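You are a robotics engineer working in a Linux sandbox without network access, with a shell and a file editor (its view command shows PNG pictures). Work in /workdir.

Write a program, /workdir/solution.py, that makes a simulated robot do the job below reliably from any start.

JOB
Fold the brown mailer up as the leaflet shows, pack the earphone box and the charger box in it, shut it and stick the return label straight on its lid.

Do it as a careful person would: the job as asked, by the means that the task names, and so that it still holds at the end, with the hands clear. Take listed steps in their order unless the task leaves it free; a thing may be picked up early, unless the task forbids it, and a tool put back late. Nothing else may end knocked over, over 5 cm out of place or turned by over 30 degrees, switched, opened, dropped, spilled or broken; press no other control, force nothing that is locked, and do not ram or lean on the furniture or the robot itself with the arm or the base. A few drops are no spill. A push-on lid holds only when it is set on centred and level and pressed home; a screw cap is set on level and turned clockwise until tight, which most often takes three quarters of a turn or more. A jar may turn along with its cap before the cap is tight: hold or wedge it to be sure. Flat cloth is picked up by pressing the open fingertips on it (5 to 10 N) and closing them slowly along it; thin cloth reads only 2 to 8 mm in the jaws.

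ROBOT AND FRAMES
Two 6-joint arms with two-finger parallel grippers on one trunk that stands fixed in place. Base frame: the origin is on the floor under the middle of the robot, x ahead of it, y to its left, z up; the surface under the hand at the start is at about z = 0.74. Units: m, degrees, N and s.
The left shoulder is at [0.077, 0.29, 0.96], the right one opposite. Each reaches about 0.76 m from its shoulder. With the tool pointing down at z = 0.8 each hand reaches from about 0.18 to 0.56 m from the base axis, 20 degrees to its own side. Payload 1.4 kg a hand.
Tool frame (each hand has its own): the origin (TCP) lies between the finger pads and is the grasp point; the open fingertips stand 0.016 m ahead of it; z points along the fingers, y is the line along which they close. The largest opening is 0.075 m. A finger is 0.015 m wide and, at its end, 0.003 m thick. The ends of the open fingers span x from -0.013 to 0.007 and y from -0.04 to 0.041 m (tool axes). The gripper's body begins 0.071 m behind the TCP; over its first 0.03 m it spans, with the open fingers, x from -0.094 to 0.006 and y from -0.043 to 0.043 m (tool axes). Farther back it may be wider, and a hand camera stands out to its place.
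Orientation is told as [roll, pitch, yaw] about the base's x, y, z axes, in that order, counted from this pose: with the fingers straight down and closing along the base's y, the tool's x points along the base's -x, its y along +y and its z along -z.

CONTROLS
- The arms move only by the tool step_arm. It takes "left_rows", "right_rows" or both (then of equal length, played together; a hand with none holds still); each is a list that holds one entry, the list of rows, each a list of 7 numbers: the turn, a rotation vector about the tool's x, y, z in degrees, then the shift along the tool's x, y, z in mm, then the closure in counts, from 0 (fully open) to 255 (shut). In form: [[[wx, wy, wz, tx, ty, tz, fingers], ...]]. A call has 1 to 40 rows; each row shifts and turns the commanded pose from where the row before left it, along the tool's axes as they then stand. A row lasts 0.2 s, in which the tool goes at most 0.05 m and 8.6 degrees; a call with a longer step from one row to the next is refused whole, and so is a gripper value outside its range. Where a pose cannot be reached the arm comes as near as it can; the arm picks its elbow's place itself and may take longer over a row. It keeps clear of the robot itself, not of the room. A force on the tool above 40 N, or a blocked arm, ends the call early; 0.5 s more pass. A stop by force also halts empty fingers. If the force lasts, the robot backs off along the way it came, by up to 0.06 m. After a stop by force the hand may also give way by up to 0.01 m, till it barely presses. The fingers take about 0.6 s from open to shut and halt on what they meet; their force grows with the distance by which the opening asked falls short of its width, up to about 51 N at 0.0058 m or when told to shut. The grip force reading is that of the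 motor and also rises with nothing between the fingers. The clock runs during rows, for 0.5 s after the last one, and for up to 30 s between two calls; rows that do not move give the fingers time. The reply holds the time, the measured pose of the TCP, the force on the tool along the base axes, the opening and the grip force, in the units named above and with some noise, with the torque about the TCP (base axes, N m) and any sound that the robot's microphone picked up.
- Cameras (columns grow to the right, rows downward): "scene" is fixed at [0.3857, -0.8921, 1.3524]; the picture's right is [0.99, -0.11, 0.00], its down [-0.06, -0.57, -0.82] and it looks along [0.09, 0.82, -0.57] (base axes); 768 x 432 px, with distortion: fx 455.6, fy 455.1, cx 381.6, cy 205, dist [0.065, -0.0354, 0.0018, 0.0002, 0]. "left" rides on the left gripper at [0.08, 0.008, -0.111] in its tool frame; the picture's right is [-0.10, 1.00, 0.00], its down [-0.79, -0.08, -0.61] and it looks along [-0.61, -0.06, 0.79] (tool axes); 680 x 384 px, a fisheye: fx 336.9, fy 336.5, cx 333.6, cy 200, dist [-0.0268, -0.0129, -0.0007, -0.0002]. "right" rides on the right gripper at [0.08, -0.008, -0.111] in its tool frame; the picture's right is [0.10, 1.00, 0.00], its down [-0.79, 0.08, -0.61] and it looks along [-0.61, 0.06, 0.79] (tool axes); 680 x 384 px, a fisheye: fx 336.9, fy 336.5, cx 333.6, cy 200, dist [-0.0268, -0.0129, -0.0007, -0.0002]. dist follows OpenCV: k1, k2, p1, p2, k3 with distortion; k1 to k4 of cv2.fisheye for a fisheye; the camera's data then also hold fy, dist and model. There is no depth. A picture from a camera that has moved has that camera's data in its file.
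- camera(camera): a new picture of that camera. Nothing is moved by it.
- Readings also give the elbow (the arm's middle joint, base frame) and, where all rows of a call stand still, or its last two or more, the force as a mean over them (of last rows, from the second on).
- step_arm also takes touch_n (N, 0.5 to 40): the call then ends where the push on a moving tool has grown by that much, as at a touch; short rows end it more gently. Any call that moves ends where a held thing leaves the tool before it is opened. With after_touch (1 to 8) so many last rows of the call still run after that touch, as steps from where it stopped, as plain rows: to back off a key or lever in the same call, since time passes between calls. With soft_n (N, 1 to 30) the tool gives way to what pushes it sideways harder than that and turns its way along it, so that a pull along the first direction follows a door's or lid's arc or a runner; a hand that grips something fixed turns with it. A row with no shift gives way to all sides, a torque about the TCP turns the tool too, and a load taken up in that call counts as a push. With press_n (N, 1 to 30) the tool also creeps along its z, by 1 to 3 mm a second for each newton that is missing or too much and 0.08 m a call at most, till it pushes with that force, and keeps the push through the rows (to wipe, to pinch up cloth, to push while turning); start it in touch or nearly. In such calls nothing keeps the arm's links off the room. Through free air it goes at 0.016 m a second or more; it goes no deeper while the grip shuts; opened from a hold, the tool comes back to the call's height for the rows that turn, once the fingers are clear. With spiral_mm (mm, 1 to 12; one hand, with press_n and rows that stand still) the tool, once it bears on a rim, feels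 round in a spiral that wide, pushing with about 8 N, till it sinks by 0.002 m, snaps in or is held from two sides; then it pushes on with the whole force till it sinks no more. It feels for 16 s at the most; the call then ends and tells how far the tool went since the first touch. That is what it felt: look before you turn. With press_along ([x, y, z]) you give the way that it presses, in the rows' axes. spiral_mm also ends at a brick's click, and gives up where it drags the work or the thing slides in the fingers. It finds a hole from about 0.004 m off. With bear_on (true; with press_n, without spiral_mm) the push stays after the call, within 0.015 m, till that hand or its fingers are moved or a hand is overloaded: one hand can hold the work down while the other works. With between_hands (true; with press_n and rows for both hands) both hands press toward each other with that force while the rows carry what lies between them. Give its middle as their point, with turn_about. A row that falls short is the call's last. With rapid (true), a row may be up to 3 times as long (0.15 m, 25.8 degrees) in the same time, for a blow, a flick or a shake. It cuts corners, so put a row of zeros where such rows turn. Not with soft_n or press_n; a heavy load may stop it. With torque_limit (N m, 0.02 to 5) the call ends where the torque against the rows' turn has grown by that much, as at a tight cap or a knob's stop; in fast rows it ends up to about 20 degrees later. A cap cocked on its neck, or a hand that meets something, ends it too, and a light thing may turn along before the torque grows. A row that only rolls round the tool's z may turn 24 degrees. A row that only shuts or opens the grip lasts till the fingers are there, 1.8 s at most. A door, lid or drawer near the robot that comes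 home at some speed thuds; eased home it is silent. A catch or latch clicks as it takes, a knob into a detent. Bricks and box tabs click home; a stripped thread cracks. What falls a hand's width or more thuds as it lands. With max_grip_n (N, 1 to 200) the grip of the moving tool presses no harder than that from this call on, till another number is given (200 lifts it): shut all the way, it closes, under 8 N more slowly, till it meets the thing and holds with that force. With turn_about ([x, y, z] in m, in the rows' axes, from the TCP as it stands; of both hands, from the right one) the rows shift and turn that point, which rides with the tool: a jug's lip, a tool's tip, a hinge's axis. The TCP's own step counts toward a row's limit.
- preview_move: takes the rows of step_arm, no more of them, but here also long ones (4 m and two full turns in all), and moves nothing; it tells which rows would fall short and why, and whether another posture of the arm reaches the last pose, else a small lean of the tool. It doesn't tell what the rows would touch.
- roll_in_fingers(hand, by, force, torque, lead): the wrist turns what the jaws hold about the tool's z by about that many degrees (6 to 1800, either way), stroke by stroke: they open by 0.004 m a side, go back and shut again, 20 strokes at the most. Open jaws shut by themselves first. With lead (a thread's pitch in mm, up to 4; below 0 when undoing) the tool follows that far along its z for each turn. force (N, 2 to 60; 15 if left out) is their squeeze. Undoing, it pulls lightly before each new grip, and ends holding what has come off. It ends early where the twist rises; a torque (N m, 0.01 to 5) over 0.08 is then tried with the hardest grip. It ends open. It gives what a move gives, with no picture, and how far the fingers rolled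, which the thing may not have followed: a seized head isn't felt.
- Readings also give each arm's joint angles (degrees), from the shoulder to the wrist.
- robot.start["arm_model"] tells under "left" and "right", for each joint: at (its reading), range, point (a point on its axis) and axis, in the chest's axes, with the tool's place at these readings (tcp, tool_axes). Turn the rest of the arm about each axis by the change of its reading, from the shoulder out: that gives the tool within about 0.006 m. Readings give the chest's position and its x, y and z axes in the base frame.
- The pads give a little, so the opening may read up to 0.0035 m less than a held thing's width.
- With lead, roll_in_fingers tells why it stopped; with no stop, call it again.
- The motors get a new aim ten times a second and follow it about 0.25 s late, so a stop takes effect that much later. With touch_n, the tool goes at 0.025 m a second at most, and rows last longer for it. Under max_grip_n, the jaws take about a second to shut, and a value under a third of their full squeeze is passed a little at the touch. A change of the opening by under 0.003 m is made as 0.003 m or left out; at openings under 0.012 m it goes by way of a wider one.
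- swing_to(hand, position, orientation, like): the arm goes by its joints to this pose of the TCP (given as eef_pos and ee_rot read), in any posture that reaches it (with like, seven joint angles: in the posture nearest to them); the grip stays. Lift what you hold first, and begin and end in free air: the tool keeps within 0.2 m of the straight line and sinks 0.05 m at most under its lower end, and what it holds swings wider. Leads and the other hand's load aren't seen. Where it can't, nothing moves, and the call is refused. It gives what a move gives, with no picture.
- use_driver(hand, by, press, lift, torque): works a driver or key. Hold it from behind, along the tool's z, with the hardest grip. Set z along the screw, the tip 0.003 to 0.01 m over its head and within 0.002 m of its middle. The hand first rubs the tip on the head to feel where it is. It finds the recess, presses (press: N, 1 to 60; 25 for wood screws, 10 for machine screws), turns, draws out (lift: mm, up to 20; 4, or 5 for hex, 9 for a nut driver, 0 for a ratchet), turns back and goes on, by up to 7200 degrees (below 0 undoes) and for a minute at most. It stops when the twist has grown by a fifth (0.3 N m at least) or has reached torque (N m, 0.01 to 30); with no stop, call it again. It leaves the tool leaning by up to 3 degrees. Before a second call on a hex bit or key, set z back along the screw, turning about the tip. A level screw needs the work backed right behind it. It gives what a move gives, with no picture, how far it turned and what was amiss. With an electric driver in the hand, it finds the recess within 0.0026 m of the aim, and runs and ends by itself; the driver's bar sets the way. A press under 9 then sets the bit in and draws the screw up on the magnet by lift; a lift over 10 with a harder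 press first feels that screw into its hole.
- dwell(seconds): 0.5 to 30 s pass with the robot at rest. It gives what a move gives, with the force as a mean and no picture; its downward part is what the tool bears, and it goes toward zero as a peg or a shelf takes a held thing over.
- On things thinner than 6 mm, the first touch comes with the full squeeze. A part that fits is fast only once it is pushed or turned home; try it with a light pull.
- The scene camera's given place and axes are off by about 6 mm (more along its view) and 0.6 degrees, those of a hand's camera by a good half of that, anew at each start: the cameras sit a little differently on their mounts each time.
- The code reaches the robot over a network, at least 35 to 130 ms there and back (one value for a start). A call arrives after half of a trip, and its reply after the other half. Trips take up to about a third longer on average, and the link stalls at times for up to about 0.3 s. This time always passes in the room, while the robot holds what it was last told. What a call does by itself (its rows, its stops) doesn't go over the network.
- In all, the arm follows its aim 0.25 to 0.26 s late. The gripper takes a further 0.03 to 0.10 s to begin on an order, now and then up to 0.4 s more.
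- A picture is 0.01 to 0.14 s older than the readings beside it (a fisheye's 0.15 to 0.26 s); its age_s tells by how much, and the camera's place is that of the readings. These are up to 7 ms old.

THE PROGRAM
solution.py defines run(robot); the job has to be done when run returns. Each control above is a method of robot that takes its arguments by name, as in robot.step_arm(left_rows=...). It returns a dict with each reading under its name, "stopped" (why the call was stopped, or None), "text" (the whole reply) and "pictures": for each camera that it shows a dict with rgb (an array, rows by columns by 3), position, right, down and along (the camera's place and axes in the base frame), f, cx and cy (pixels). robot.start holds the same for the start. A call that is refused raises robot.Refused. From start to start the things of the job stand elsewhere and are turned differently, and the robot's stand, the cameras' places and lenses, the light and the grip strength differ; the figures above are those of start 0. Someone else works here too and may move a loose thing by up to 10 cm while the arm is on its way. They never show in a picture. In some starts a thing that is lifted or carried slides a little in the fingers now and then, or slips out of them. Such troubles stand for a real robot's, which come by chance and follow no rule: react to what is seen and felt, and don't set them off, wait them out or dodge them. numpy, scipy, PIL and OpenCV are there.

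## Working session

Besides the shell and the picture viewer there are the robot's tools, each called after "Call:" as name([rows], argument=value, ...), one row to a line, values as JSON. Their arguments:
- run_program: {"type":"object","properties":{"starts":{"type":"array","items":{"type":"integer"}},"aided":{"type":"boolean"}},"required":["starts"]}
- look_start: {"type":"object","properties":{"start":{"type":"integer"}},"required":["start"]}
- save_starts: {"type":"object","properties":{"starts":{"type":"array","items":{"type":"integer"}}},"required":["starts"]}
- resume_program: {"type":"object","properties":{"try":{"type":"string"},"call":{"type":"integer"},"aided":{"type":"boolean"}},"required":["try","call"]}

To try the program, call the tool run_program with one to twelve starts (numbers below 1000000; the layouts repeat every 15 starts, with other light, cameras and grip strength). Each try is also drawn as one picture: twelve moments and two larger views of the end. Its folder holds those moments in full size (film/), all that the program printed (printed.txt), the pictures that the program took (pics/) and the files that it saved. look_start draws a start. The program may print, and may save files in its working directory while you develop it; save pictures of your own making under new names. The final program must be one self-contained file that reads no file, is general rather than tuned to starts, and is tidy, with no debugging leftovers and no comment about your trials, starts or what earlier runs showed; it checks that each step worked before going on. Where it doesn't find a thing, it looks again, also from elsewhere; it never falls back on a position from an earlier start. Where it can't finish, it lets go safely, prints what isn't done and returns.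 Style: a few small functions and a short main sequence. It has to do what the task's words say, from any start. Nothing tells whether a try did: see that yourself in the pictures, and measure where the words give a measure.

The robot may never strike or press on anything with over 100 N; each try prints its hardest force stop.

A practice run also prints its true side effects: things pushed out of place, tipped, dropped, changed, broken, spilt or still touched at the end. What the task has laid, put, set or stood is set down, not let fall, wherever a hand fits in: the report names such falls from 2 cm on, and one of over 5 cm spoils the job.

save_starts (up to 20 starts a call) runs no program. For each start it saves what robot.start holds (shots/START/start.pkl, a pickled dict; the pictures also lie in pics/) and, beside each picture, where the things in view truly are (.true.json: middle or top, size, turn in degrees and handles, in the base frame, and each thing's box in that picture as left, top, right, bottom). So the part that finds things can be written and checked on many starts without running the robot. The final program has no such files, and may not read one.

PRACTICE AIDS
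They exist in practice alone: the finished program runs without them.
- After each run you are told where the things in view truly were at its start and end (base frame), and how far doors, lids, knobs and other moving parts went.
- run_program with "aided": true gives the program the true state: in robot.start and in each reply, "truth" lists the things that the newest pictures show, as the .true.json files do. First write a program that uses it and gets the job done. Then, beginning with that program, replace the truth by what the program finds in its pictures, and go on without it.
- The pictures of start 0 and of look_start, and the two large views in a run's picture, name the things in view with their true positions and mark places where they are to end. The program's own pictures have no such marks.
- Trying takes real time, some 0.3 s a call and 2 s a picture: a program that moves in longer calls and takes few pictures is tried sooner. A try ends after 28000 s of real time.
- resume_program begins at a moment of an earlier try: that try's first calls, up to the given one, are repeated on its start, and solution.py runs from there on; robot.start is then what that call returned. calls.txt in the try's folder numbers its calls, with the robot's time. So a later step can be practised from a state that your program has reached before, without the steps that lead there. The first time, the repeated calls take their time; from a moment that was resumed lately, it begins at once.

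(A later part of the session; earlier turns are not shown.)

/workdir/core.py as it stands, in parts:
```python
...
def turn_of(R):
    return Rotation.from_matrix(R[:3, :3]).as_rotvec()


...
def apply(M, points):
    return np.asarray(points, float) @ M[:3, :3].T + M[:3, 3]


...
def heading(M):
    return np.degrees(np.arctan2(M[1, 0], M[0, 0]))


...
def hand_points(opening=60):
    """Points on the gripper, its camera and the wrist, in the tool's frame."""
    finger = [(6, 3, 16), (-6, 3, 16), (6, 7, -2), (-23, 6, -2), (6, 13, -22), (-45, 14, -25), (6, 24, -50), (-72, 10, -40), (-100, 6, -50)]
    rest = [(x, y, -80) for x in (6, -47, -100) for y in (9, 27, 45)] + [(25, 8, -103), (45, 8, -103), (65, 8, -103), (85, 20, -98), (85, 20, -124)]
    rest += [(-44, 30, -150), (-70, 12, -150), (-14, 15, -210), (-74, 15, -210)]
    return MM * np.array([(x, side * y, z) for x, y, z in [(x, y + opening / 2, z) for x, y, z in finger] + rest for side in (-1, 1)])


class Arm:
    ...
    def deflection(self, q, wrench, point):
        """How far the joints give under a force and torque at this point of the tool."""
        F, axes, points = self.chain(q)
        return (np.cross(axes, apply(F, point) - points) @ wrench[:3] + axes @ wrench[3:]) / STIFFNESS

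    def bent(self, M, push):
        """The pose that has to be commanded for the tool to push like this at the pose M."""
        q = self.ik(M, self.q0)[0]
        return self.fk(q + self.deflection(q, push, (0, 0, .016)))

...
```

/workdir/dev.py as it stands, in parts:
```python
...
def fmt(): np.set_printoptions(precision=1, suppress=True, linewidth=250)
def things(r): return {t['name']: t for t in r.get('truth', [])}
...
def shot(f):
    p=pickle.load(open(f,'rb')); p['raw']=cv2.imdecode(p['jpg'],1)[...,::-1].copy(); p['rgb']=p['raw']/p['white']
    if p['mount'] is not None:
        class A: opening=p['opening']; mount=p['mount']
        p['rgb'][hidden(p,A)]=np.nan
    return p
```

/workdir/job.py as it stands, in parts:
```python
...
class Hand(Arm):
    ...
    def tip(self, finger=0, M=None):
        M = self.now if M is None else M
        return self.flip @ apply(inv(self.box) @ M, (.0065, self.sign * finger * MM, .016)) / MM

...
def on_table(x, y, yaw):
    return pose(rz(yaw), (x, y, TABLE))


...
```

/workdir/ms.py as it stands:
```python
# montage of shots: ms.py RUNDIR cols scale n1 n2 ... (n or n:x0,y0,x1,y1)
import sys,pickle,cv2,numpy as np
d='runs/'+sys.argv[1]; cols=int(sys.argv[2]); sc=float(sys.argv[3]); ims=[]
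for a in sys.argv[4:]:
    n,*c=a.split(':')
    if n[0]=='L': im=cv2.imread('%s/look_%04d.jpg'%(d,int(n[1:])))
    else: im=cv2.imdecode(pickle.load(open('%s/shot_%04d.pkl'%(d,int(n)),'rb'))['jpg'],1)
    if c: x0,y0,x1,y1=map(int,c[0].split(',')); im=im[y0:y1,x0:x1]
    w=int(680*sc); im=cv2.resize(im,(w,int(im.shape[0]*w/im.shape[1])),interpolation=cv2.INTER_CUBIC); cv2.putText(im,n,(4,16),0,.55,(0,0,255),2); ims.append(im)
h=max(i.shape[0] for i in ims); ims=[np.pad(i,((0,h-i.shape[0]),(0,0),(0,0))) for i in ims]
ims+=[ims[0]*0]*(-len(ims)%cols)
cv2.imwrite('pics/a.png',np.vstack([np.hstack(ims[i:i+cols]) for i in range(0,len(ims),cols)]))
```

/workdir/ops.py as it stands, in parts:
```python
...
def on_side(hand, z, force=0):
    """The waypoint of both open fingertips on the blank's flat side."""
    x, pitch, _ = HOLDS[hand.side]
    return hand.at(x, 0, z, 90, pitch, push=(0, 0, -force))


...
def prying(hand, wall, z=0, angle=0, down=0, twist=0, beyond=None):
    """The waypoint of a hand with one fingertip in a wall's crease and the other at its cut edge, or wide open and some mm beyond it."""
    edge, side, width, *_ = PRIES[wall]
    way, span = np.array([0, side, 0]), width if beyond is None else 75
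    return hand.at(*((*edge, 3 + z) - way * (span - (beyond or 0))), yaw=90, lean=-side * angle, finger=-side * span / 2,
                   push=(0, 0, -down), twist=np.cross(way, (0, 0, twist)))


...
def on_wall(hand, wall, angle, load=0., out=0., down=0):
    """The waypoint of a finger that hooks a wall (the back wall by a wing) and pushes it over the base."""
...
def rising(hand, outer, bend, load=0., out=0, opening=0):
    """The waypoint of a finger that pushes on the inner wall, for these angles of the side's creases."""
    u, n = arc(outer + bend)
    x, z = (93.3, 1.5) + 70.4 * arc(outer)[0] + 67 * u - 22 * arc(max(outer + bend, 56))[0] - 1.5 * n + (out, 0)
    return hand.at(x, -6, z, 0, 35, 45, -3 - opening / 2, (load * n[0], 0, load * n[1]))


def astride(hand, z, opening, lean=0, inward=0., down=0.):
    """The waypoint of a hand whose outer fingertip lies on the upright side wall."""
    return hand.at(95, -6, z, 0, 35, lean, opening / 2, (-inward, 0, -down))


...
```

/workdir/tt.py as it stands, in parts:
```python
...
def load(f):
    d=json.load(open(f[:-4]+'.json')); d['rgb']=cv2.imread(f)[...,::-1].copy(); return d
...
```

View /workdir/pics/a.png

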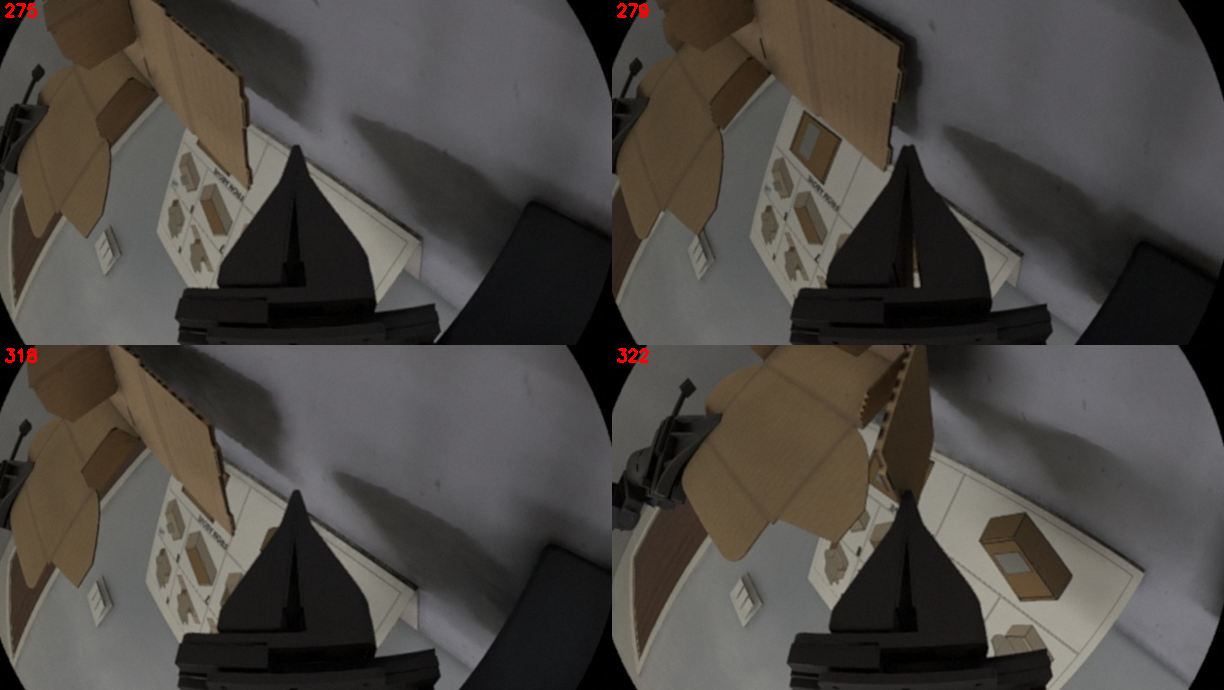

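```bash
cd /workdir; python3 - <<'E'
from dev import *
fmt()
s=pickle.load(open('runs/080_start223/state_0280.pkl','rb'))
h=s.left
print(s.site.things['label'][:3,3],heading(s.site.things['label']))
for n in (273,275,279,316,318,322,325,331,335):
    p=shot('runs/080_start223/shot_%04d.pkl'%n)
    M=p['pose']@inv(p['mount']); h.box=p['hbox']
    pts=apply(M,hand_points(0))
    F=on_table(.529,.207,-73); L=apply(inv(F),pts)/MM
    d=np.linalg.norm(np.maximum(np.abs(L-(0,0,37.5))-(60,59,37.5),0),axis=1)
    print(n,h.tip(0,M),'feeder',d.min().round(),(hand_points(0)[d.argmin()]/MM),'low',(pts[:,2].min()-.74)*1000,np.degrees(turn_of(M@inv(rising(h,9,11)[0]))))
print(rising(h,9,11)[0])
E
grep -n "def clearance" -A22 plan.py; sed -n 1,30p plan.py
```

```text
[0.5 0.2 0.7] -74.0
273 [251.6  -5.6 104.1] feeder 56.0 [  6.  45. -80.] low 102.55632901795842 [0.2 0.4 0.1]
275 [247.7  -4.2  34.5] feeder 5.0 [-47.  45. -80.] low 33.296576059692605 [-1.2 -0.1 -0.3]
279 [241.3  -0.6  23.3] feeder 9.0 [-47.  45. -80.] low 22.084025546269203 [0.3 1.2 3.7]
316 [255.3  -4.1 110.9] feeder 60.0 [  6.  45. -80.] low 109.68975350140042 [-0.2 -0.4  0.7]
318 [255.1  -3.9  23.3] feeder 5.0 [  6.  45. -80.] low 20.06382286919395 [-0.3 -0.6  0.3]
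322 [171.1   1.1 100.3] feeder 95.0 [  6.  45. -80.] low 97.03353597780995 [-1.6 -1.8 -0. ]
325 [76.3 -6.4 83.1] feeder 163.0 [ -44.   30. -150.] low 79.85075995676483 [-0.1  0.6  0.2]
331 [64.3 -4.7 51.6] feeder 236.0 [  6.  45. -80.] low 50.50903646761529 [ 40.4 -15.5  -0.1]
335 [81.2  3.3 36.5] feeder 218.0 [  6.  45. -80.] low 35.412165943411125 [ 40.9 -17.    0.8]
[[-0.9  0.2  0.3  0.5]
 [-0.1  0.7 -0.7  0. ]
 [-0.4 -0.7 -0.6  0.8]
 [ 0.   0.   0.   1. ]]
from job import *

# ---------------------------------------------------------------- getting to know the table
SIGHTS = [(70, -20, 170, 0, 20, 10), (150, 0, 110, 0, 0, 35), (130, 130, 120, 0, 25, 30), (110, 60, 110, 90, 0, 0), (10, -10, 110, -20, 25, 0),
          (90, 40, 170, 90, 60, 0), (130, 20, 110, 0, 10, -20), (50, -30, 110, 90, 20, 25), (120, 0, 130, 45, 10, 0),
          (90, -30, 110, -35, 30, 25), (130, 0, 120, 70, 40, 0), (40, 0, 120, 20, 35, 20), (180, -20, 110, -10, 5, 0)]
OVERVIEWS = [('right', 250, 400, 210, 0, 15), ('right', 330, 380, 220, 90, 10), ('left', 300, 380, 230, 90, 10), ('left', 120, 400, 200, 0, 15),
             ('left', 0, 460, 190, -25, 30), ('left', 200, 480, 190, 0, 25), ('left', 120, 290, 230, 0, 0), ('left', 220, 300, 180, 60, 0)]
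EDGES = {'near': (180, (.08, .33), [0]), 'left': (90, (.2, .55), [0]), 'right': (-90, (.22, .55), [0]), 'leaflet': (0, (.1, .45), range(-21, 22, 3))}
SURE = {'earphone box': .6, 'charger box': .55, 'label': .48}


def fit_arms(job, sightings):
    """Fits the arms' joint offsets, their cameras' mounts and the blank's place to the sightings."""
    mounts = [pose(p=hand.shift) @ hand.given_mount for hand in job.hands]

    def miss(x):
        box, out = nudge(job.box, (x[24], x[25], 0, 0, 0, x[26])), []
        for hand, q, seen in sightings:
            i = job.hands.index(hand)
            E = inv(box @ seen) @ hand.fk(q + x[12 * i:12 * i + 6]) @ nudge(mounts[i], x[12 * i + 6:12 * i + 12])
            out += [*(apply(E, (0, 0, .15)) - (0, 0, .15)) / MM, *np.degrees(turn_of(E)) * 3]
        return np.r_[out, x / np.r_[([.04] * 6 + [.0005] * 3 + [.005] * 3) * 2, .01, .01, .02]]

    fit = least_squares(miss, np.r_[job.left.offset, FREE, job.right.offset, np.zeros(9)], loss='soft_l1', f_scale=2, x_scale=.01, ftol=1e-3)
    for i, hand in enumerate(job.hands):
        hand.offset, hand.mount = fit.x[12 * i:12 * i + 6], nudge(mounts[i], fit.x[12 * i + 6:12 * i + 12])
    job.place(nudge(job.box, (fit.x[24], fit.x[25], 0, 0, 0, fit.x[26])))
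    return np.abs(fit.fun[:-27].reshape(-1, 6)).max(1)
```

```bash
cd /workdir; sed -n 30,383p plan.py
```

```text
def calibrate(job):
    """Finds the flat blank, and learns from many views of it where the hands and their cameras truly are."""
    found = [find_mailer(job.picture('scene'), {})]
    job.move({hand: [hand.home()] for hand in job.hands}, **FAST)
    for name in ('scene', 'right', 'left'):
        if max(score for score, _ in found) < .7:
            found.append(find_mailer(job.picture(name), {}))
    score, box = max(found, key=lambda f: f[0])
    require(score > .3, 'the blank is not to be seen')
    job.place(box)
    sightings, (x, y, _) = [], apply(box, (0, .05, 0))
    for hand, span in ((job.right, (-.24, -.1)), (job.left, (-.1, -.04))):
        pictures, middle = [], on_table(np.clip(x - .05, .37, .41), np.clip(y, *span), -90)
        for waypoint in [w for w in (hand.at(*sight, box=middle) for sight in SIGHTS) if hand.room(w[0]) > 0][:9]:
            job.go(hand, waypoint, **FAST)
            picture, first = job.view(hand), not any(h is hand for h, *_ in sightings)
            blank = find_mailer(picture, {}, job.box)[1] if first else job.box
            seen, _, _, count, share = track(picture, inv(blank) @ picture['pose'], {}, {}, (20, 4), (1, 1), (40, 30, 30, 20, 12, 8, 5, 4, 4))
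            pictures.append(picture)
            if count > 80 and share > .5:
                sightings.append((hand, hand.q + hand.bias(hand.q) - hand.offset, seen))
                if first:
                    fit_arms(job, sightings)
        hand.shift = mount_shift(pictures, hand)
        job.go(hand, hand.home(), **FAST)
        job.note('sights', hand.side, len(pictures), sum(h is hand for h, *_ in sightings), hand.shift / MM)  #dev
        require(sum(h is hand for h, *_ in sightings) >= 4, 'the blank was seen too seldom')
    misses = fit_arms(job, sightings)
    job.note('calibrated', misses, job.box[:2, 3] / MM, heading(job.box), job.where(), *(np.degrees(h.offset) for h in job.hands))  #dev
    require(np.sort(misses)[-2] < 7, 'the views of the blank disagree')


def survey(job):
    """Finds the small boxes, the label, the leaflet's foot and the table's edges."""
    pictures, best, site = [], {}, job.site
    for side, *view in OVERVIEWS:
        hand = getattr(job, side)
        job.move({h: [hand.at(*view, box=on_table(0, 0, -90)) if h is hand else h.home()] for h in job.hands}, **FAST)
        pictures.append(job.view(hand))
        if side == 'left':
            for name in SURE:
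                best[name] = max(best.get(name, (0, None)), find(pictures[-1], name), key=lambda f: f[0])
        if len(pictures) >= 4 and all(best[name][0] > SURE[name] + .1 for name in SURE):
            break
    job.go(hand, hand.home(), **FAST)
    for name, (score, place) in best.items():
        require(score > SURE[name], f'the {name} is not to be seen')
        site.things[name] = place
    pictures.append(job.picture('scene'))
    for name, (outward, span, turns) in EDGES.items():
        edge = find_edge(pictures[:-1], outward, span, turns)
        edge = find_edge(pictures, outward, span, turns) if edge is None else edge
        site.edges[name] = on_table(.47, -.1, outward) @ pose(p=(np.mean(span), 0, 0)) if edge is None else edge
        job.note(name, '%.2f' % find_edge.top, site.edges[name][:2, 3] / MM, heading(site.edges[name]))  #dev
    job.note('things', [(n, '%.2f' % s, p[:2, 3] / MM, round(heading(p))) for n, (s, p) in best.items()])  #dev


# ---------------------------------------------------------------- choosing where to work

def lack(margins, wanted):
    """The cost of keeping less than the wanted margin, by the smallest along the last axis."""
    return np.maximum(wanted - margins.min(-1), 0) ** 2


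def spread(poses, points):
    """The points, carried by each of the poses."""
    return points @ poses[..., :3, :3].swapaxes(-1, -2) + poses[..., None, :3, 3]


def swept(work):
    """The points, in the mailer's frame, through which the hands pass low down in this work."""
    points = []
    for hand, waypoints in work:
        poses = [inv(hand.box) @ M for M, _ in waypoints]
        points += [apply(blend(A, B, t), hand_points()) for A, B in zip(poses, poses[1:] + poses[-1:]) for t in (0, .5)]
    points = np.concatenate(points)
    return points[np.unique(np.floor(points / .02), axis=0, return_index=True)[1]]


def best_pose(job, work, outline, bearing, liked, boxes=()):
    """The pose of the mailer that suits this work best; and by how much (mm) its present pose falls short of that."""
    def local(hand, M, push):
        M, B = liked @ inv(hand.box) @ M, (liked @ inv(hand.box))[:3, :3]
        return inv(liked) @ (hand.bent(M, np.r_[B @ push[:3], B @ push[3:]]) if push.any() else M)

    tools = [(hand, np.array([local(hand, *waypoint) for waypoint in waypoints])) for hand, waypoints in work]
    points = swept(work)
    points = points[(points[:, 2] < .15) & (np.hypot(*points[:, :2].T) > .06)]

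    def cost(poses):
        room = np.concatenate([hand.room(poses[:, None] @ M) for hand, M in tools], 1)
        clear, support = job.site.clearance(spread(poses, points), boxes), job.site.support(spread(poses, bearing))
        free = job.site.clearance(spread(poses, outline), boxes)
        best_pose.parts = room, clear.min(1), support.min(1), free.min(1)  #dev
        return lack(room, 14) + lack(clear, 16) + 6 * lack(free, 8) + 2 * lack(support, 14)

    options = []
    for yaw in range(-135, -59, 5):
        poses = np.array([on_table(x, y, yaw) for x in np.arange(.32, .47, .01) for y in np.arange(-.32, .03, .02)])
        costs = cost(poses) + (((poses - liked)[:, :2, 3] / .02) ** 2).sum(1) + ((yaw - heading(liked)) / 5) ** 2
        options.append((costs.min(), poses[costs.argmin()]))
    best = min(options, key=lambda option: option[0])[1]
    present, least = np.sqrt(cost(np.array([job.box, best])))
    job.note('best pose', best[:2, 3] / MM, round(heading(best)), 'cost %.0f now %.0f' % (least, present), 'room %.0f @%d clear %.0f support %.0f free %.0f' % (best_pose.parts[0][1].min(), best_pose.parts[0][1].argmin(), *(p[1] for p in best_pose.parts[1:])))  #dev
    return best, present - least


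def slide_path(job, target):
    """Poses that take the flat blank to the target, clear of the feeder and the leaflet and without tipping off the table."""
    middle = np.array([0, .05, 0])
    start, end, turning = apply(job.box, middle), apply(target, middle), wrap(heading(target) - heading(job.box))
    options = []
    for turning in {turning, turning - 360 * np.sign(turning) * (abs(turning) > 150)}:
        for bulge in [(x, y, 0) for x in np.arange(-.12, .13, .02) for y in np.arange(-.16, .09, .02)]:
            t = np.linspace(0, 1, 25)
            places = start + np.outer(t, end - start) + np.outer(np.sin(np.pi * t), bulge)
            path = np.array([pose(rz(heading(job.box) + turning * k), p) @ pose(p=-middle) for k, p in zip(t, places)])
            points = spread(path, RIM[::6])
            cost = lack(job.site.clearance(points), 22) + lack(points[..., 0] / MM, 130) + lack(job.site.support(places[:, None]), 80)
            cost += lack(job.site.clearance(points, BOXES), 22) / 10
            options.append((cost.mean() + np.linalg.norm(bulge) / MM / 4 + abs(turning) / 10, path))
    return min(options, key=lambda option: option[0])[1]


def slide_spots(job, poses, spots):
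    """The two spots at which the hands can best press on the mailer while it goes through these poses."""
    clouds, costs = {}, {}
    for hand in job.hands:
        places = spread(poses, spots).swapaxes(0, 1)
        tools = np.array([[hand.over(p, 3)[0] for p in path] for path in places])
        clouds[hand] = spread(tools, hand_points(0))
        costs[hand] = lack(hand.room(tools), 14) + lack(job.site.support(places), 25) + lack(job.site.clearance(clouds[hand]).min(-1), 15)

    def cost(pair):
        a, b = clouds[job.left][pair[0]], clouds[job.right][pair[1]]
        gaps = np.linalg.norm(a[:, :, None] - b[:, None], axis=-1).ravel() / MM
        apart = (a[:, 0, 1] - b[:, 0, 1]) / MM
        return costs[job.left][pair[0]] + costs[job.right][pair[1]] + lack(gaps, 75) + lack(apart, 260) / 100

    pair = min(np.ndindex(len(spots), len(spots)), key=cost)
    job.note('spots', spots[list(pair), :2].ravel() / MM, 'cost %.0f' % cost(pair) ** .5)  #dev
    return dict(zip(job.hands, spots[list(pair)]))


def slide(job, path, spots, force=7):
    """Presses a fingertip of each hand on the card and slides the mailer along the path, stroke by stroke."""
    def distance(A, B):
        return np.linalg.norm(apply(A, spots) - apply(B, spots), axis=1).max() / MM

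    for hand in job.hands:
        hand.grip = SHUT
    for _ in range(12):
        if distance(job.box, path[-1]) < 12:
            return
        ahead = path[np.argmin([distance(job.box, P) for P in path]):]
        goal = [P for i, P in enumerate(ahead) if i == 0 or distance(job.box, P) < 170 and abs(wrap(heading(P) - heading(job.box))) < 38][-1]
        chosen = slide_spots(job, np.array([blend(job.box, goal, t) for t in (0, .5, 1)]), spots)
        job.move({h: [h.lifted(110), h.over(apply(job.box, chosen[h]), 110)] for h in job.hands}, max_grip_n=200, **FAST)
        job.move({h: [h.over(apply(job.box, chosen[h]), z, (0, 0, -f)) for z, f in ((25, 0), (14, 0), (8, 0), (3, 1), (3, 4), (3, force))]
                  for h in job.hands}, speed=35, spin=7)
        for _ in range(3):
            start = job.box
            held = {h: apply(inv(start) @ h.goal, (.0065, 0, .016)) for h in job.hands}
            tracks = {h: [apply(blend(start, goal, t), held[h]) for t in np.linspace(0, 1, 7)] for h in job.hands}
            job.move({h: [h.over(b, 3, .55 * force * unit(b - a + 1e-9) - (0, 0, force)) for a, b in zip(tracks[h], tracks[h][1:])]
                      + [h.over(tracks[h][-1], 3, (0, 0, -force))] for h in job.hands}, speed=15)
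            job.place(blend(start, goal, .85))
            job.note('stroke to', goal[:2, 3] / MM, round(heading(goal)))  #dev
            seen = job.look(job.right, **WIDE) or job.look(job.left, **WIDE)
            if not seen or distance(goal, path[-1]) > 1 or not 7 < distance(job.box, goal) < 40:
                break
        job.move({h: [h.shifted(0, 0, 0), h.shifted(0, 0, 110)] for h in job.hands})
        require(seen or job.look(job.right, **WIDE), 'the mailer was lost from sight')
    raise Failed('the mailer does not slide')


# ---------------------------------------------------------------- the small boxes
PACKING = (0, 25)
GRASPS = [(yaw, pitch) for yaw in (0, 180) for pitch in (-15, 0, 12, 25, 38)]
HARD = 220
STANDING = ((-97, -60, -99), (97, 60, 72)), ((-140, 49, 70), (140, 64, 240))


def on_box(hand, place, grasp, z, down=0, x=0, y=0):
    """The waypoint of a grip on a small box's long sides; the grasp is the tool's yaw and pitch."""
    yaw, pitch = grasp
    back = 26 if grasp == PACKING else 14 * np.cos(np.radians(yaw))
    return hand.at(x, y - back, z + .22 * max(0, -pitch), yaw, pitch, push=(0, 0, -down), box=place)


def others(job, name):
    return [other for other in BOXES if other != name and other not in job.done]


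def hand_cost(job, name, tools, points, wanted=8, mailer=None):
    """How badly each row of the left hand's poses suits its reach and the things about, with the mailer among them once it stands."""
    mailer, points = job.box if job.angles else mailer, spread(tools, points).reshape(len(tools), -1, 3)
    clear = job.site.clearance(points, others(job, name))
    if mailer is not None:
        clear = np.min([clear, *(outside(mailer, points, *block) for block in STANDING)], 0)
    return 2 * lack(job.left.room(tools), 8) + 3 * lack(clear, wanted)


def grasp_cost(job, name, places, grasp, mailer=None):
    """How badly this grasp suits a small box at each of these places."""
    tools = places[:, None] @ np.array([on_box(job.left, np.eye(4), grasp, z)[0] for z in (3, 55, 110)])
    stopped = sum((np.abs(tools - M) < (.35, .35, .35, .07)).all((2, 3)).any(1) for M in job.stops)
    return hand_cost(job, name, tools, hand_points(BOXES[name][0] + 16), 8, mailer) + 150 * stopped


def travel(job, *waypoints, name=None, **options):
    """Takes the left hand to the first waypoint by the way that keeps best clear of all things, and then along the others."""
    hand, points, ways = job.left, hand_points(75), []
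    if job.carried:
        name, place, grasp = job.carried
        points = np.r_[points, apply(inv(on_box(hand, place, grasp, 3)[0]) @ place, rectangle(*BOXES[name][:2]) * MM)]
    start, end = hand.goal, waypoints[0][0]
    for height in (95, 130, 170, 215):
        first, last = [raised((M, FREE), max(0, height - hand.tip(0, M)[2]))[0] for M in (start, end)]
        for aside in [(x, y, 0) for x in (0, -.06, -.12, .06) for y in (0, .07, .14)]:
            middle = pose(p=aside) @ blend(first, last, .5)
            for way in ([start, first, M, last, end] for M in (middle, hand.over(middle[:3, 3], hand.tip(0, middle)[2])[0])):
                tools = np.array([blend(A, B, t) for A, B in zip(way, way[1:]) for t in (.2, .4, .6, .8, 1)])
                length = sum(np.linalg.norm((B - A)[:3] * (.1, .1, .1, 1)) for A, B in zip(way, way[1:]))
                ways.append((hand_cost(job, name, tools[:, None], points, 22).mean() + length / MM / 40, way[1:-1]))
    cost, way = min(ways, key=lambda option: option[0])
    job.note('travel cost %.0f (plain %.0f)' % (cost, ways[0][0]), *(hand.tip(0, M).round() for M in (start, way[1], end)))  #dev
    job.go(hand, *[(M, FREE) for M in way], *waypoints, **{**FAST, **options})


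def place_cost(job, name, places, avoid):
    """How badly each of these places suits a small box that is to keep clear of these points."""
    rim = spread(places, np.array([(x, y, 0) for x in (-.5, 0, .5) for y in (-.5, -.17, .17, .5)]) * BOXES[name] * MM)
    gaps = cKDTree(np.r_[avoid, apply(job.box, job.outline())][:, :2]).query(rim[..., :2])[0] / MM
    return lack(gaps, 30) + 10 * (lack(gaps, 15) + lack(job.site.clearance(rim + (0, 0, .015), others(job, name)), 12) + lack(job.site.support(rim), 10))


def find_again(job, hand, name):
    """Finds a small box or the label near where it was, from where the hand is; tells how far (mm) it has moved."""
    was = job.site.things[name]
    score, place = find(job.view(hand), name, (was[:2, 3] - .18, was[:2, 3] + .18))
    job.note('find', name, '%.2f' % score, place[:2, 3] / MM, round(heading(place)), job.whereis(name))  #dev
    if score < SURE[name]:
        return None
    if abs(wrap(heading(place) - heading(was))) > 90:
        place = place @ pose(rz(180))
    job.site.things[name] = place
    return np.linalg.norm(apply(place, rectangle(.05, .08)) - apply(was, rectangle(.05, .08)), axis=1).max() / MM


def search(job, name):
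    """Looks for a small box or the label all over the table."""
    hand = job.left
    for _, *view in OVERVIEWS[2:]:
        waypoint = hand.at(*view, box=on_table(0, 0, -90))
        if hand_cost(job, name, waypoint[0][None, None], hand_points(75), 20)[0] < HARD:
            travel(job, waypoint, grip=OPEN)
            score, place = find(job.view(hand), name)
            if score > SURE[name] + .08:
                job.site.things[name] = place
                return
    raise Failed(f'the {name} is not to be seen')


def take_box(job, hand, name, grasp):
    """Picks a small box up; False if it is not where it was thought to be or is not held."""
    things, width = job.site.things, BOXES[name][0]
    travel(job, *[on_box(hand, things[name], grasp, z) for z in (110, 45)], name=name, grip=OPEN)
    for _ in range(3):
        moved = find_again(job, hand, name)
        if moved is None:
            search(job, name)
        if moved is None or moved > 30 or moved > 8 and grasp_cost(job, name, things[name][None], grasp)[0] > 1.5 * HARD:
            return False
        if moved < 5 and hand.tip()[2] < 36:
            break
        job.go(hand, on_box(hand, things[name], grasp, 30))
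    job.go(hand, *[on_box(hand, things[name], grasp, z) for z in (28, 28, 8, 3, 3)], grip=counts(width + 16), speed=15)
    job.go(hand, *[hand.stay()] * 3, grip=SHUT, max_grip_n=25)
    job.tell(hand, 'gripped')  #dev
    if abs(hand.opening / MM - width) < 5:
        job.carried = name, things[name], grasp
        return True
    job.go(hand, hand.stay(), raised(hand.stay(), 100), grip=OPEN)
    return False


def set_down(job, hand, name, at, floor=0):
    """Lowers a small box by the waypoints at(z, down), lets it go and rises."""
    job.go(hand, *[at(floor + z, down) for z, down in ((22, 0), (9, 0), (3, 1), (3, 3))], speed=18)
    held, job.carried = abs(hand.opening / MM - BOXES[name][0]) < 6, None
    job.tell(hand, 'set down')  #dev
    job.go(hand, *[at(floor + 3, 0)] * 2, grip=counts(BOXES[name][0] + 7), max_grip_n=200)
    job.go(hand, at(floor + 28, 0), at(110, 0), speed=18)
    return held


def drag(job, name):
    """Drags a small box by a fingertip on its top to where it can be gripped."""
    def at(place, grasp, z, push=(0, 0, 0)):
        return hand.at(0, grasp[2], BOXES[name][2] + z, *grasp[:2], box=place)[0], np.r_[push, 0, 0, 0]

    def touch_cost(places, grasp):
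        return hand_cost(job, name, places[:, None] @ np.array([at(np.eye(4), grasp, z)[0] for z in (0, 45, 90)]), hand_points(0), 12)

    hand, things = job.left, job.site.things
    grasp = min([(yaw, pitch, y) for yaw in range(0, 360, 30) for pitch in (0, 20, 38) for y in (0, -22, 22)],
                key=lambda grasp: touch_cost(things[name][None], grasp)[0] + abs(grasp[2]))
    shifts = np.array([pose(p=(x, y, 0)) for x in np.arange(-.12, .13, .02) for y in np.arange(-.12, .13, .02)])
    places, halfway = shifts @ things[name], (shifts + np.eye(4)) / 2 @ things[name]
    cost = np.min([grasp_cost(job, name, places, other) for other in GRASPS], 0) + np.linalg.norm(shifts[:, :2, 3], axis=1) / MM
    cost += sum(share * (place_cost(job, name, P, np.zeros((0, 3))) + touch_cost(P, grasp)) for share, P in ((1, places), (.25, halfway)))
    shift = shifts[cost.argmin()]
    job.note('drag', name, grasp, shift[:2, 3] / MM, 'cost %.0f %.0f' % (touch_cost(things[name][None], grasp)[0] ** .5, cost.min() ** .5))  #dev
    travel(job, at(things[name], grasp, 90), at(things[name], grasp, 60), name=name, grip=OPEN, max_grip_n=200)
    if (find_again(job, hand, name) or 0) < 25:
        start, end, down = things[name], shift @ things[name], np.array([0, 0, -1.])
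        job.go(hand, *[at(start, grasp, z, f * down) for z, f in ((60, 0), (40, 0), (22, 0), (10, 0), (0, 1), (0, 5))], grip=SHUT, speed=18)
        job.go(hand, at(end, grasp, 0, 2.5 * unit(shift[:3, 3] + 1e-9) + 5 * down), at(end, grasp, 0, 5 * down), at(end, grasp, 0), speed=12)
        things[name] = end
        job.go(hand, at(end, grasp, 30))
        job.go(hand, at(end, grasp, 80), grip=OPEN)
        find_again(job, hand, name)


def park(job, name, avoid, mailer=None):
    """Sets a small box down clear of these points, where the left hand can take it up for packing."""
    hand, things = job.left, job.site.things
    for _ in range(5):
        taking = {grasp: grasp_cost(job, name, things[name][None], grasp)[0] for grasp in GRASPS}
        if min(taking.values()) > HARD:
            drag(job, name)
            continue
        places = np.array([on_table(x, y, yaw) for x in np.arange(.22, .62, .02) for y in np.arange(-.1, .36, .02) for yaw in range(-170, -9, 20)])
        cost = place_cost(job, name, places, avoid) + np.linalg.norm((places - things[name])[:, :3, 3], axis=1) / MM / 10
        places, cost = places[np.argsort(cost)[:400]], np.sort(cost)[:400]
        packing = np.min([grasp_cost(job, name, places @ pose(rz(yaw)), PACKING, mailer) for yaw in (0, 180)], 0)
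        cost += packing if job.angles else np.minimum(packing, 400)
        places, cost = np.r_[places, places @ pose(rz(180))], np.r_[cost, cost]
        cost += 1e4 * (places[:, :2, 0] @ things[name][:2, 0] < -.3)
        totals = {grasp: cost + grasp_cost(job, name, places, grasp) + taking[grasp] + abs(grasp[1] - 12) / 5 for grasp in GRASPS if taking[grasp] <= HARD}
        grasp = min(totals, key=lambda grasp: totals[grasp].min())
        target = places[totals[grasp].argmin()]
        job.note('park', name, grasp, target[:2, 3] / MM, round(heading(target)), 'cost %.0f' % totals[grasp].min() ** .5)  #dev
        if take_box(job, hand, name, grasp):
            job.go(hand, on_box(hand, things[name], grasp, 15))
            travel(job, on_box(hand, target, grasp, 95), speed=30)
            things[name] = target
            if set_down(job, hand, name, lambda z, down: on_box(hand, target, grasp, z, down)):
                return
            search(job, name)
    raise Failed(f'the {name} could not be moved')
```

```bash
cd /workdir; python3 ms.py 080_start228 2 0.85 149 150 176 177; sed -n '144,149p;172,176p' runs/080_start228/calls.txt; grep -h "best pose\|near\|right\|leaflet" runs/080_start228/log.txt | cut -c1-150 | head
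```

```text
144 210.6 s step_arm
145 211.6 s step_arm
146 217.6 s step_arm
147 220.6 s step_arm
148 223.3 s step_arm
149 223.4 s camera
172 261.2 s step_arm
173 263.3 s step_arm
174 269.1 s step_arm
175 272.7 s step_arm
176 272.8 s camera
  31 sights right 9 9 [-4.7  1.4  4.2]
  80 near 0.65 [ 248. -100.] 180.0
  80 right 0.49 [ 470. -462.] -90.0
  80 leaflet 0.74 [708.7 -87.5] 3.0000000000000004
  80 best pose [ 370. -260.] -95 cost 18 now 373 room -1 @10 clear 6 support 49 free 48
  80 best pose [ 400. -180.] -100 cost 2 now 281 room 12 @2 clear 15 support 80 free 12
  80 best pose [390. -60.] -95 cost 0 now 370 room 14 @10 clear 23 support 78 free 36
  NOTE 147 220.6 ['stopped in row 6 (right hand): the held thing left the tool; the commanded pose is now the measured one']
  NOTE 148 223.3 ['stopped in row 8 (right hand): the arm was blocked (hand on something outside); the commanded pose is now the measured one']
  NOTE 175 272.7 ['stopped in row 10 (right hand): the arm was blocked; the commanded pose is now the measured one']
```

View /workdir/pics/a.png

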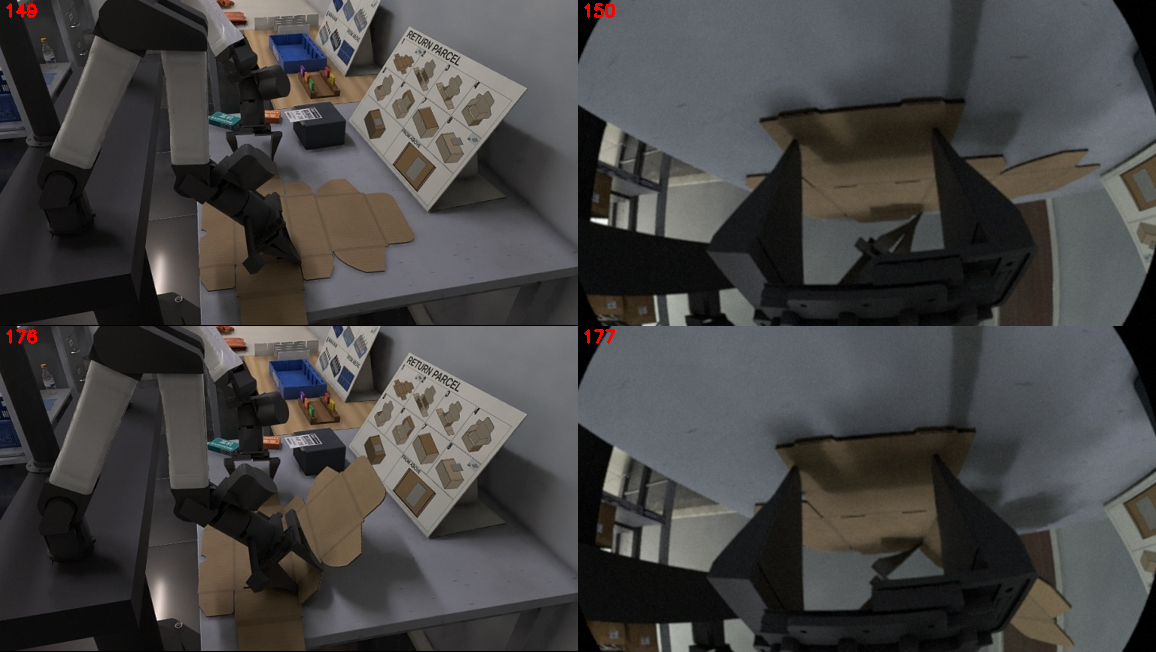

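```bash
cd /workdir; python3 - <<'E'
from dev import *
fmt()
def off(h,w):
    B=h.bent(*w); M=w[0]; q=h.ik(M,h.q0)[0]
    return '%.0fmm %.1fdeg'%(np.linalg.norm((B-M)[:3,3])/MM,np.degrees(np.linalg.norm(turn_of(B@inv(M))))), np.degrees(h.deflection(q,w[1],(0,0,.016)))
for f in ['runs/080_start228/state_0178.pkl','runs/080_start232/state_0144.pkl','runs/080_start224/state_0142.pkl']:
    s=pickle.load(open(f,'rb')); h=s.right
    print(f,s.box[:2,3],heading(s.box))
    for a in (0,10,20,30,40,50):
        print(a,*off(h,prying(h,'back',0,a-3,down=np.interp(a,[10,35],[26,18]),twist=.33*min(1,a/15))),'|',*off(h,prying(h,'front',0,a-3,down=np.interp(a,[10,35],[21,18]),twist=.33*min(1,a/15))))
    print('front over',*off(h,on_wall(h,'front',156,1,down=31)))
    print('hold',*off(s.left,on_side(s.left,3,26)))
s=pickle.load(open('runs/080_start223/state_0345.pkl','rb'))
for d in (12,16,20,23): print(d,*off(s.left,astride(s.left,20,9,down=d)),*off(s.right,astride(s.right,20,9,down=d)))
E
```

```text
runs/080_start228/state_0178.pkl [ 0.4 -0.3] -94.80968594399653
0 64mm 7.9deg [ 0.   6.4  2.9 -6.9 -7.4 -0.4] | 54mm 11.8deg [ 0.   3.4  2.3  3.4 -7.4  0.3]
10 73mm 11.1deg [ 0.   6.3  3.3 -1.4 -7.4  0.9] | 39mm 8.5deg [ 0.   3.6  2.2 -0.3 -6.5 -0.7]
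20 82mm 14.1deg [ 0.   5.4  3.2  3.8 -6.3  1.9] | 28mm 5.5deg [ 0.   3.5  1.7 -4.3 -5.2 -1.7]
30 90mm 16.6deg [ 0.   4.6  2.9  7.9 -5.1  2.6] | 36mm 6.2deg [ 0.   3.3  1.2 -8.4 -3.9 -2.4]
40 100mm 19.1deg [ 0.   4.2  2.7 11.3 -4.2  3.1] | 53mm 9.6deg [  0.    3.2   0.8 -12.1  -3.   -3.1]
50 114mm 22.5deg [ 0.   4.2  2.5 15.1 -3.7  3.8] | 72mm 13.5deg [  0.    3.2   0.4 -15.9  -2.3  -3.8]
front over 54mm 3.3deg [-0.1  7.2  3.6 -9.2  2.  -2.5]
hold 144mm 24.5deg [0.  8.7 5.  9.8 7.  0. ]
runs/080_start232/state_0144.pkl [ 0.4 -0.2] -90.13505849059695
0 59mm 7.0deg [ 0.   6.2  2.8 -7.5 -6.8 -0.4] | 49mm 10.9deg [ 0.   3.3  2.2  2.1 -7.8  0.3]
10 67mm 10.1deg [ 0.   6.1  3.2 -2.2 -7.1  0.9] | 36mm 7.9deg [ 0.   3.5  2.1 -1.2 -6.5 -0.7]
20 76mm 13.2deg [ 0.   5.2  3.1  3.1 -6.4  1.9] | 27mm 5.2deg [ 0.   3.4  1.7 -5.  -4.9 -1.7]
30 85mm 15.6deg [ 0.   4.4  2.8  7.1 -5.5  2.6] | 36mm 6.3deg [ 0.   3.3  1.2 -8.8 -3.4 -2.4]
40 94mm 18.0deg [ 0.   4.   2.6 10.5 -4.9  3.1] | 54mm 9.9deg [  0.    3.2   0.8 -12.4  -2.3  -3.1]
50 106mm 21.1deg [ 0.   4.   2.4 14.2 -4.6  3.8] | 73mm 13.9deg [  0.    3.2   0.4 -16.1  -1.6  -3.8]
front over 56mm 4.3deg [-0.2  7.3  3.7 -8.5  3.  -2.5]
hold 126mm 23.0deg [ 0.   7.4  4.5 10.   6.9 -0. ]
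runs/080_start224/state_0142.pkl [ 0.4 -0.2] -90.19470940201295
0 61mm 6.7deg [ 0.   6.4  2.9 -7.8 -6.5 -0.4] | 49mm 10.9deg [ 0.   3.5  2.3  1.7 -7.9  0.3]
10 68mm 9.9deg [ 0.   6.2  3.2 -2.5 -7.   0.9] | 37mm 7.8deg [ 0.   3.7  2.1 -1.5 -6.5 -0.7]
20 76mm 13.0deg [ 0.   5.3  3.1  2.7 -6.4  1.9] | 29mm 5.1deg [ 0.   3.6  1.7 -5.1 -4.8 -1.7]
30 84mm 15.4deg [ 0.   4.5  2.9  6.8 -5.7  2.6] | 38mm 6.2deg [ 0.   3.4  1.3 -8.9 -3.2 -2.4]
40 93mm 17.7deg [ 0.   4.1  2.6 10.1 -5.2  3.1] | 55mm 9.7deg [  0.    3.4   0.9 -12.5  -2.1  -3.1]
50 105mm 20.7deg [ 0.   4.1  2.4 13.7 -5.   3.8] | 74mm 13.8deg [  0.    3.4   0.5 -16.1  -1.3  -3.8]
front over 62mm 5.0deg [-0.2  7.7  3.9 -8.2  3.4 -2.5]
hold 122mm 22.3deg [ 0.   7.3  4.4  9.3  7.2 -0. ]
12 90mm 14.0deg [ 0.   4.8  2.8  6.3 -2.1  0.2] 59mm 11.3deg [ 0.   2.7  2.   6.5 -1.8  0.2]
16 119mm 18.7deg [ 0.   6.4  3.8  8.4 -2.7  0.2] 78mm 15.1deg [ 0.   3.6  2.7  8.7 -2.4  0.2]
20 147mm 23.4deg [ 0.   8.   4.7 10.5 -3.4  0.3] 98mm 18.9deg [ 0.   4.5  3.4 10.8 -3.1  0.3]
23 168mm 26.9deg [ 0.   9.2  5.4 12.  -3.9  0.3] 112mm 21.7deg [ 0.   5.2  3.9 12.4 -3.5  0.3]
```

```bash
cd /workdir; grep -h -B2 "was blocked" runs/*/log.txt runs/*/printed.txt 2>/dev/null | cut -c1-190 | head -50; sed -n '336,343p' runs/080_start223/calls.txt; grep -h "^press" runs/07[5-9]*/log.txt runs/080*/log.txt | cut -c1-120
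```

```text
== DONE bring the mailer round (cpu 4) resume at 333 t 508.3
  334 pack earphone box [17.9  1. ] [233. 217.] 172
  NOTE 335 514.2 ["stopped in row 21 (left hand): the arm was blocked (arm near the robot's body); the commanded pose is now the measured one"]
--
== failure resume at 538 t 754.9
  IK SHORT 545 5.9 [('l', array([ 11.,  82.,  14.,  32.,   3., -49.]))]
  NOTE 546 766.0 ['stopped in row 27 (left hand): the arm was blocked; the commanded pose is now the measured one']
--
edge     124 r tip [109.1 122.2  -4.2] goal [111.  118.4  -0.4] F [-0.6 -2.9 24.2] op 60.0
  NOTE 125 173.7 ['stopped in row 7 (right hand): the held thing left the tool; the commanded pose is now the measured one']
  NOTE 126 176.2 ['stopped in row 7 (right hand): the arm was blocked (hand on something outside); the commanded pose is now the measured one']
--
  NOTE 203 282.3 ["right hand out of reach, approached as far as the arm can: row 1 (row 1: the arm would meet the robot's body; short by 0.02 m and 1.0 degrees)"]
edge     203 r tip [  45.3 -123.4   -0.8] goal [  45.  -119.2   -3.4] F [-1.2 -2.8 19.4] op 59.5
  NOTE 204 283.2 ["right hand out of reach, approached as far as the arm can: row 1 (row 1: the arm would meet the robot's body; short by 0.009 m and 1.0 degrees)", 'stopped in row 2 (right 
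--
press    340 l tip [93.2  1.  33.2] goal [95.5 -6.  20. ] F [-2.7  1.2 13.8] op 9.9
  ANG  341 ([0.442, -0.214, 0.741], -111.0, 0) 
  NOTE 342 506.3 ['stopped in row 3 (left hand): the arm was blocked; the commanded pose is now the measured one']
--
edge     146 r tip [108.4 120.9  -3.7] goal [111.  118.   -0.6] F [ 0.2 -1.7 23.9] op 59.2
  NOTE 147 220.6 ['stopped in row 6 (right hand): the held thing left the tool; the commanded pose is now the measured one']
  NOTE 148 223.3 ['stopped in row 8 (right hand): the arm was blocked (hand on something outside); the commanded pose is now the measured one']
--
  173 dip 3.1 on edge -0.73 26 [108.3 121.6  -3.5] [108.5  57.6  -0.7] [ 1.5  1.3 23.7]
edge     174 r tip [108.3 120.3  -3.5] goal [111.  119.7  -0.4] F [ 0.4  2.1 23.6] op 62.5
  NOTE 175 272.7 ['stopped in row 10 (right hand): the arm was blocked; the commanded pose is now the measured one']
--
look 132 right True 116 0.30 moved [-6.  -3.4  0.8] box [ 369.7 -191.1] -89.6 
look 135 right True 122 0.35 moved [ 0.3 -0.3  0.3] box [ 370.4 -192. ] -89.4 
  NOTE 140 168.2 ['stopped in row 10 (right hand): the arm was blocked (hand on something outside); the commanded pose is now the measured one']
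--
edge     103 r tip [108.8 121.7  -1.9] goal [111.  120.   -0.9] F [-0.3 -5.7 22.3] op 63.2
edge     104 r tip [109.1 121.   -1.7] goal [111.  116.6  -0.7] F [-0.8 -0.5 22.7] op 56.4
  NOTE 105 126.9 ['stopped in row 10 (right hand): the arm was blocked (hand on something outside); the commanded pose is now the measured one']
--
edge     103 r tip [109.2 120.6  -2.2] goal [111.  120.4   0.2] F [ 0.  -4.3 28.2] op 63.9
edge     104 r tip [109.3 120.2  -2.2] goal [111.  119.7   0.2] F [ 0.3 -2.4 28.8] op 62.6
  NOTE 105 127.1 ['stopped in row 10 (right hand): the arm was blocked; the commanded pose is now the measured one']
336 499.9 s step_arm
337 501.6 s step_arm
338 501.7 s camera
339 502.9 s step_arm
340 504.5 s step_arm
341 504.6 s camera
342 506.3 s step_arm
343 506.3 s camera
press    302 l tip [93.5 -2.8 27. ] goal [95.5 -6.  20. ] F [ 0.1 -1.7 13.6] op 9.2
press    304 l tip [94.3 -4.1 24. ] goal [95.5 -6.  20. ] F [-0.8 -0.7 16. ] op 9.4
press    336 r tip [88.  -8.  19.3] goal [95.5 -6.  20. ] F [-2.2 -2.6 14.9] op 9.4
press    287 l tip [89.3 -3.1 25.4] goal [95.5 -6.  20. ] F [-1.1 -0.4 13. ] op 9.1
press    289 l tip [90.8 -3.9 22.3] goal [95.5 -6.  20. ] F [-0.9 -1.9 16.6] op 9.6
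press    321 r tip [87.9 -3.2 22.9] goal [95.5 -6.  20. ] F [-0.7 -2.7 15.5] op 9.4
press    313 l tip [88.4 -3.6 23.8] goal [95.5 -6.  20. ] F [-1.3  0.8 12.4] op 9.3
press    315 l tip [89.2 -4.9 20.4] goal [95.5 -6.  20. ] F [-1.1  1.1 14. ] op 9.6
press    347 r tip [87.2 -4.4 21.1] goal [95.5 -6.  20. ] F [-2.8 -1.1 12.3] op 9.6
press    310 l tip [89.4 -6.5 20.3] goal [95.5 -6.  20. ] F [-1.4  0.8 11.6] op 9.3
press    342 r tip [88.  -5.6 19.7] goal [95.5 -6.  20. ] F [-1.7  0.4 12.4] op 9.3
press    328 l tip [90.2 -4.  25.4] goal [95.5 -6.  20. ] F [-1.4 -0.3 11.8] op 9.2
press    330 l tip [91.  -5.5 23.5] goal [95.5 -6.  20. ] F [-1.2 -1.2 17.8] op 9.2
press    362 r tip [85.3 -5.2 21.8] goal [95.5 -6.  20. ] F [-1.2 -2.8 17. ] op 9.5
press    340 l tip [93.2  1.  33.2] goal [95.5 -6.  20. ] F [-2.7  1.2 13.8] op 9.9
press    315 r tip [89.9 -8.2 18.5] goal [95.5 -6.  20. ] F [-2.3 -1.1 13.7] op 9.3
```

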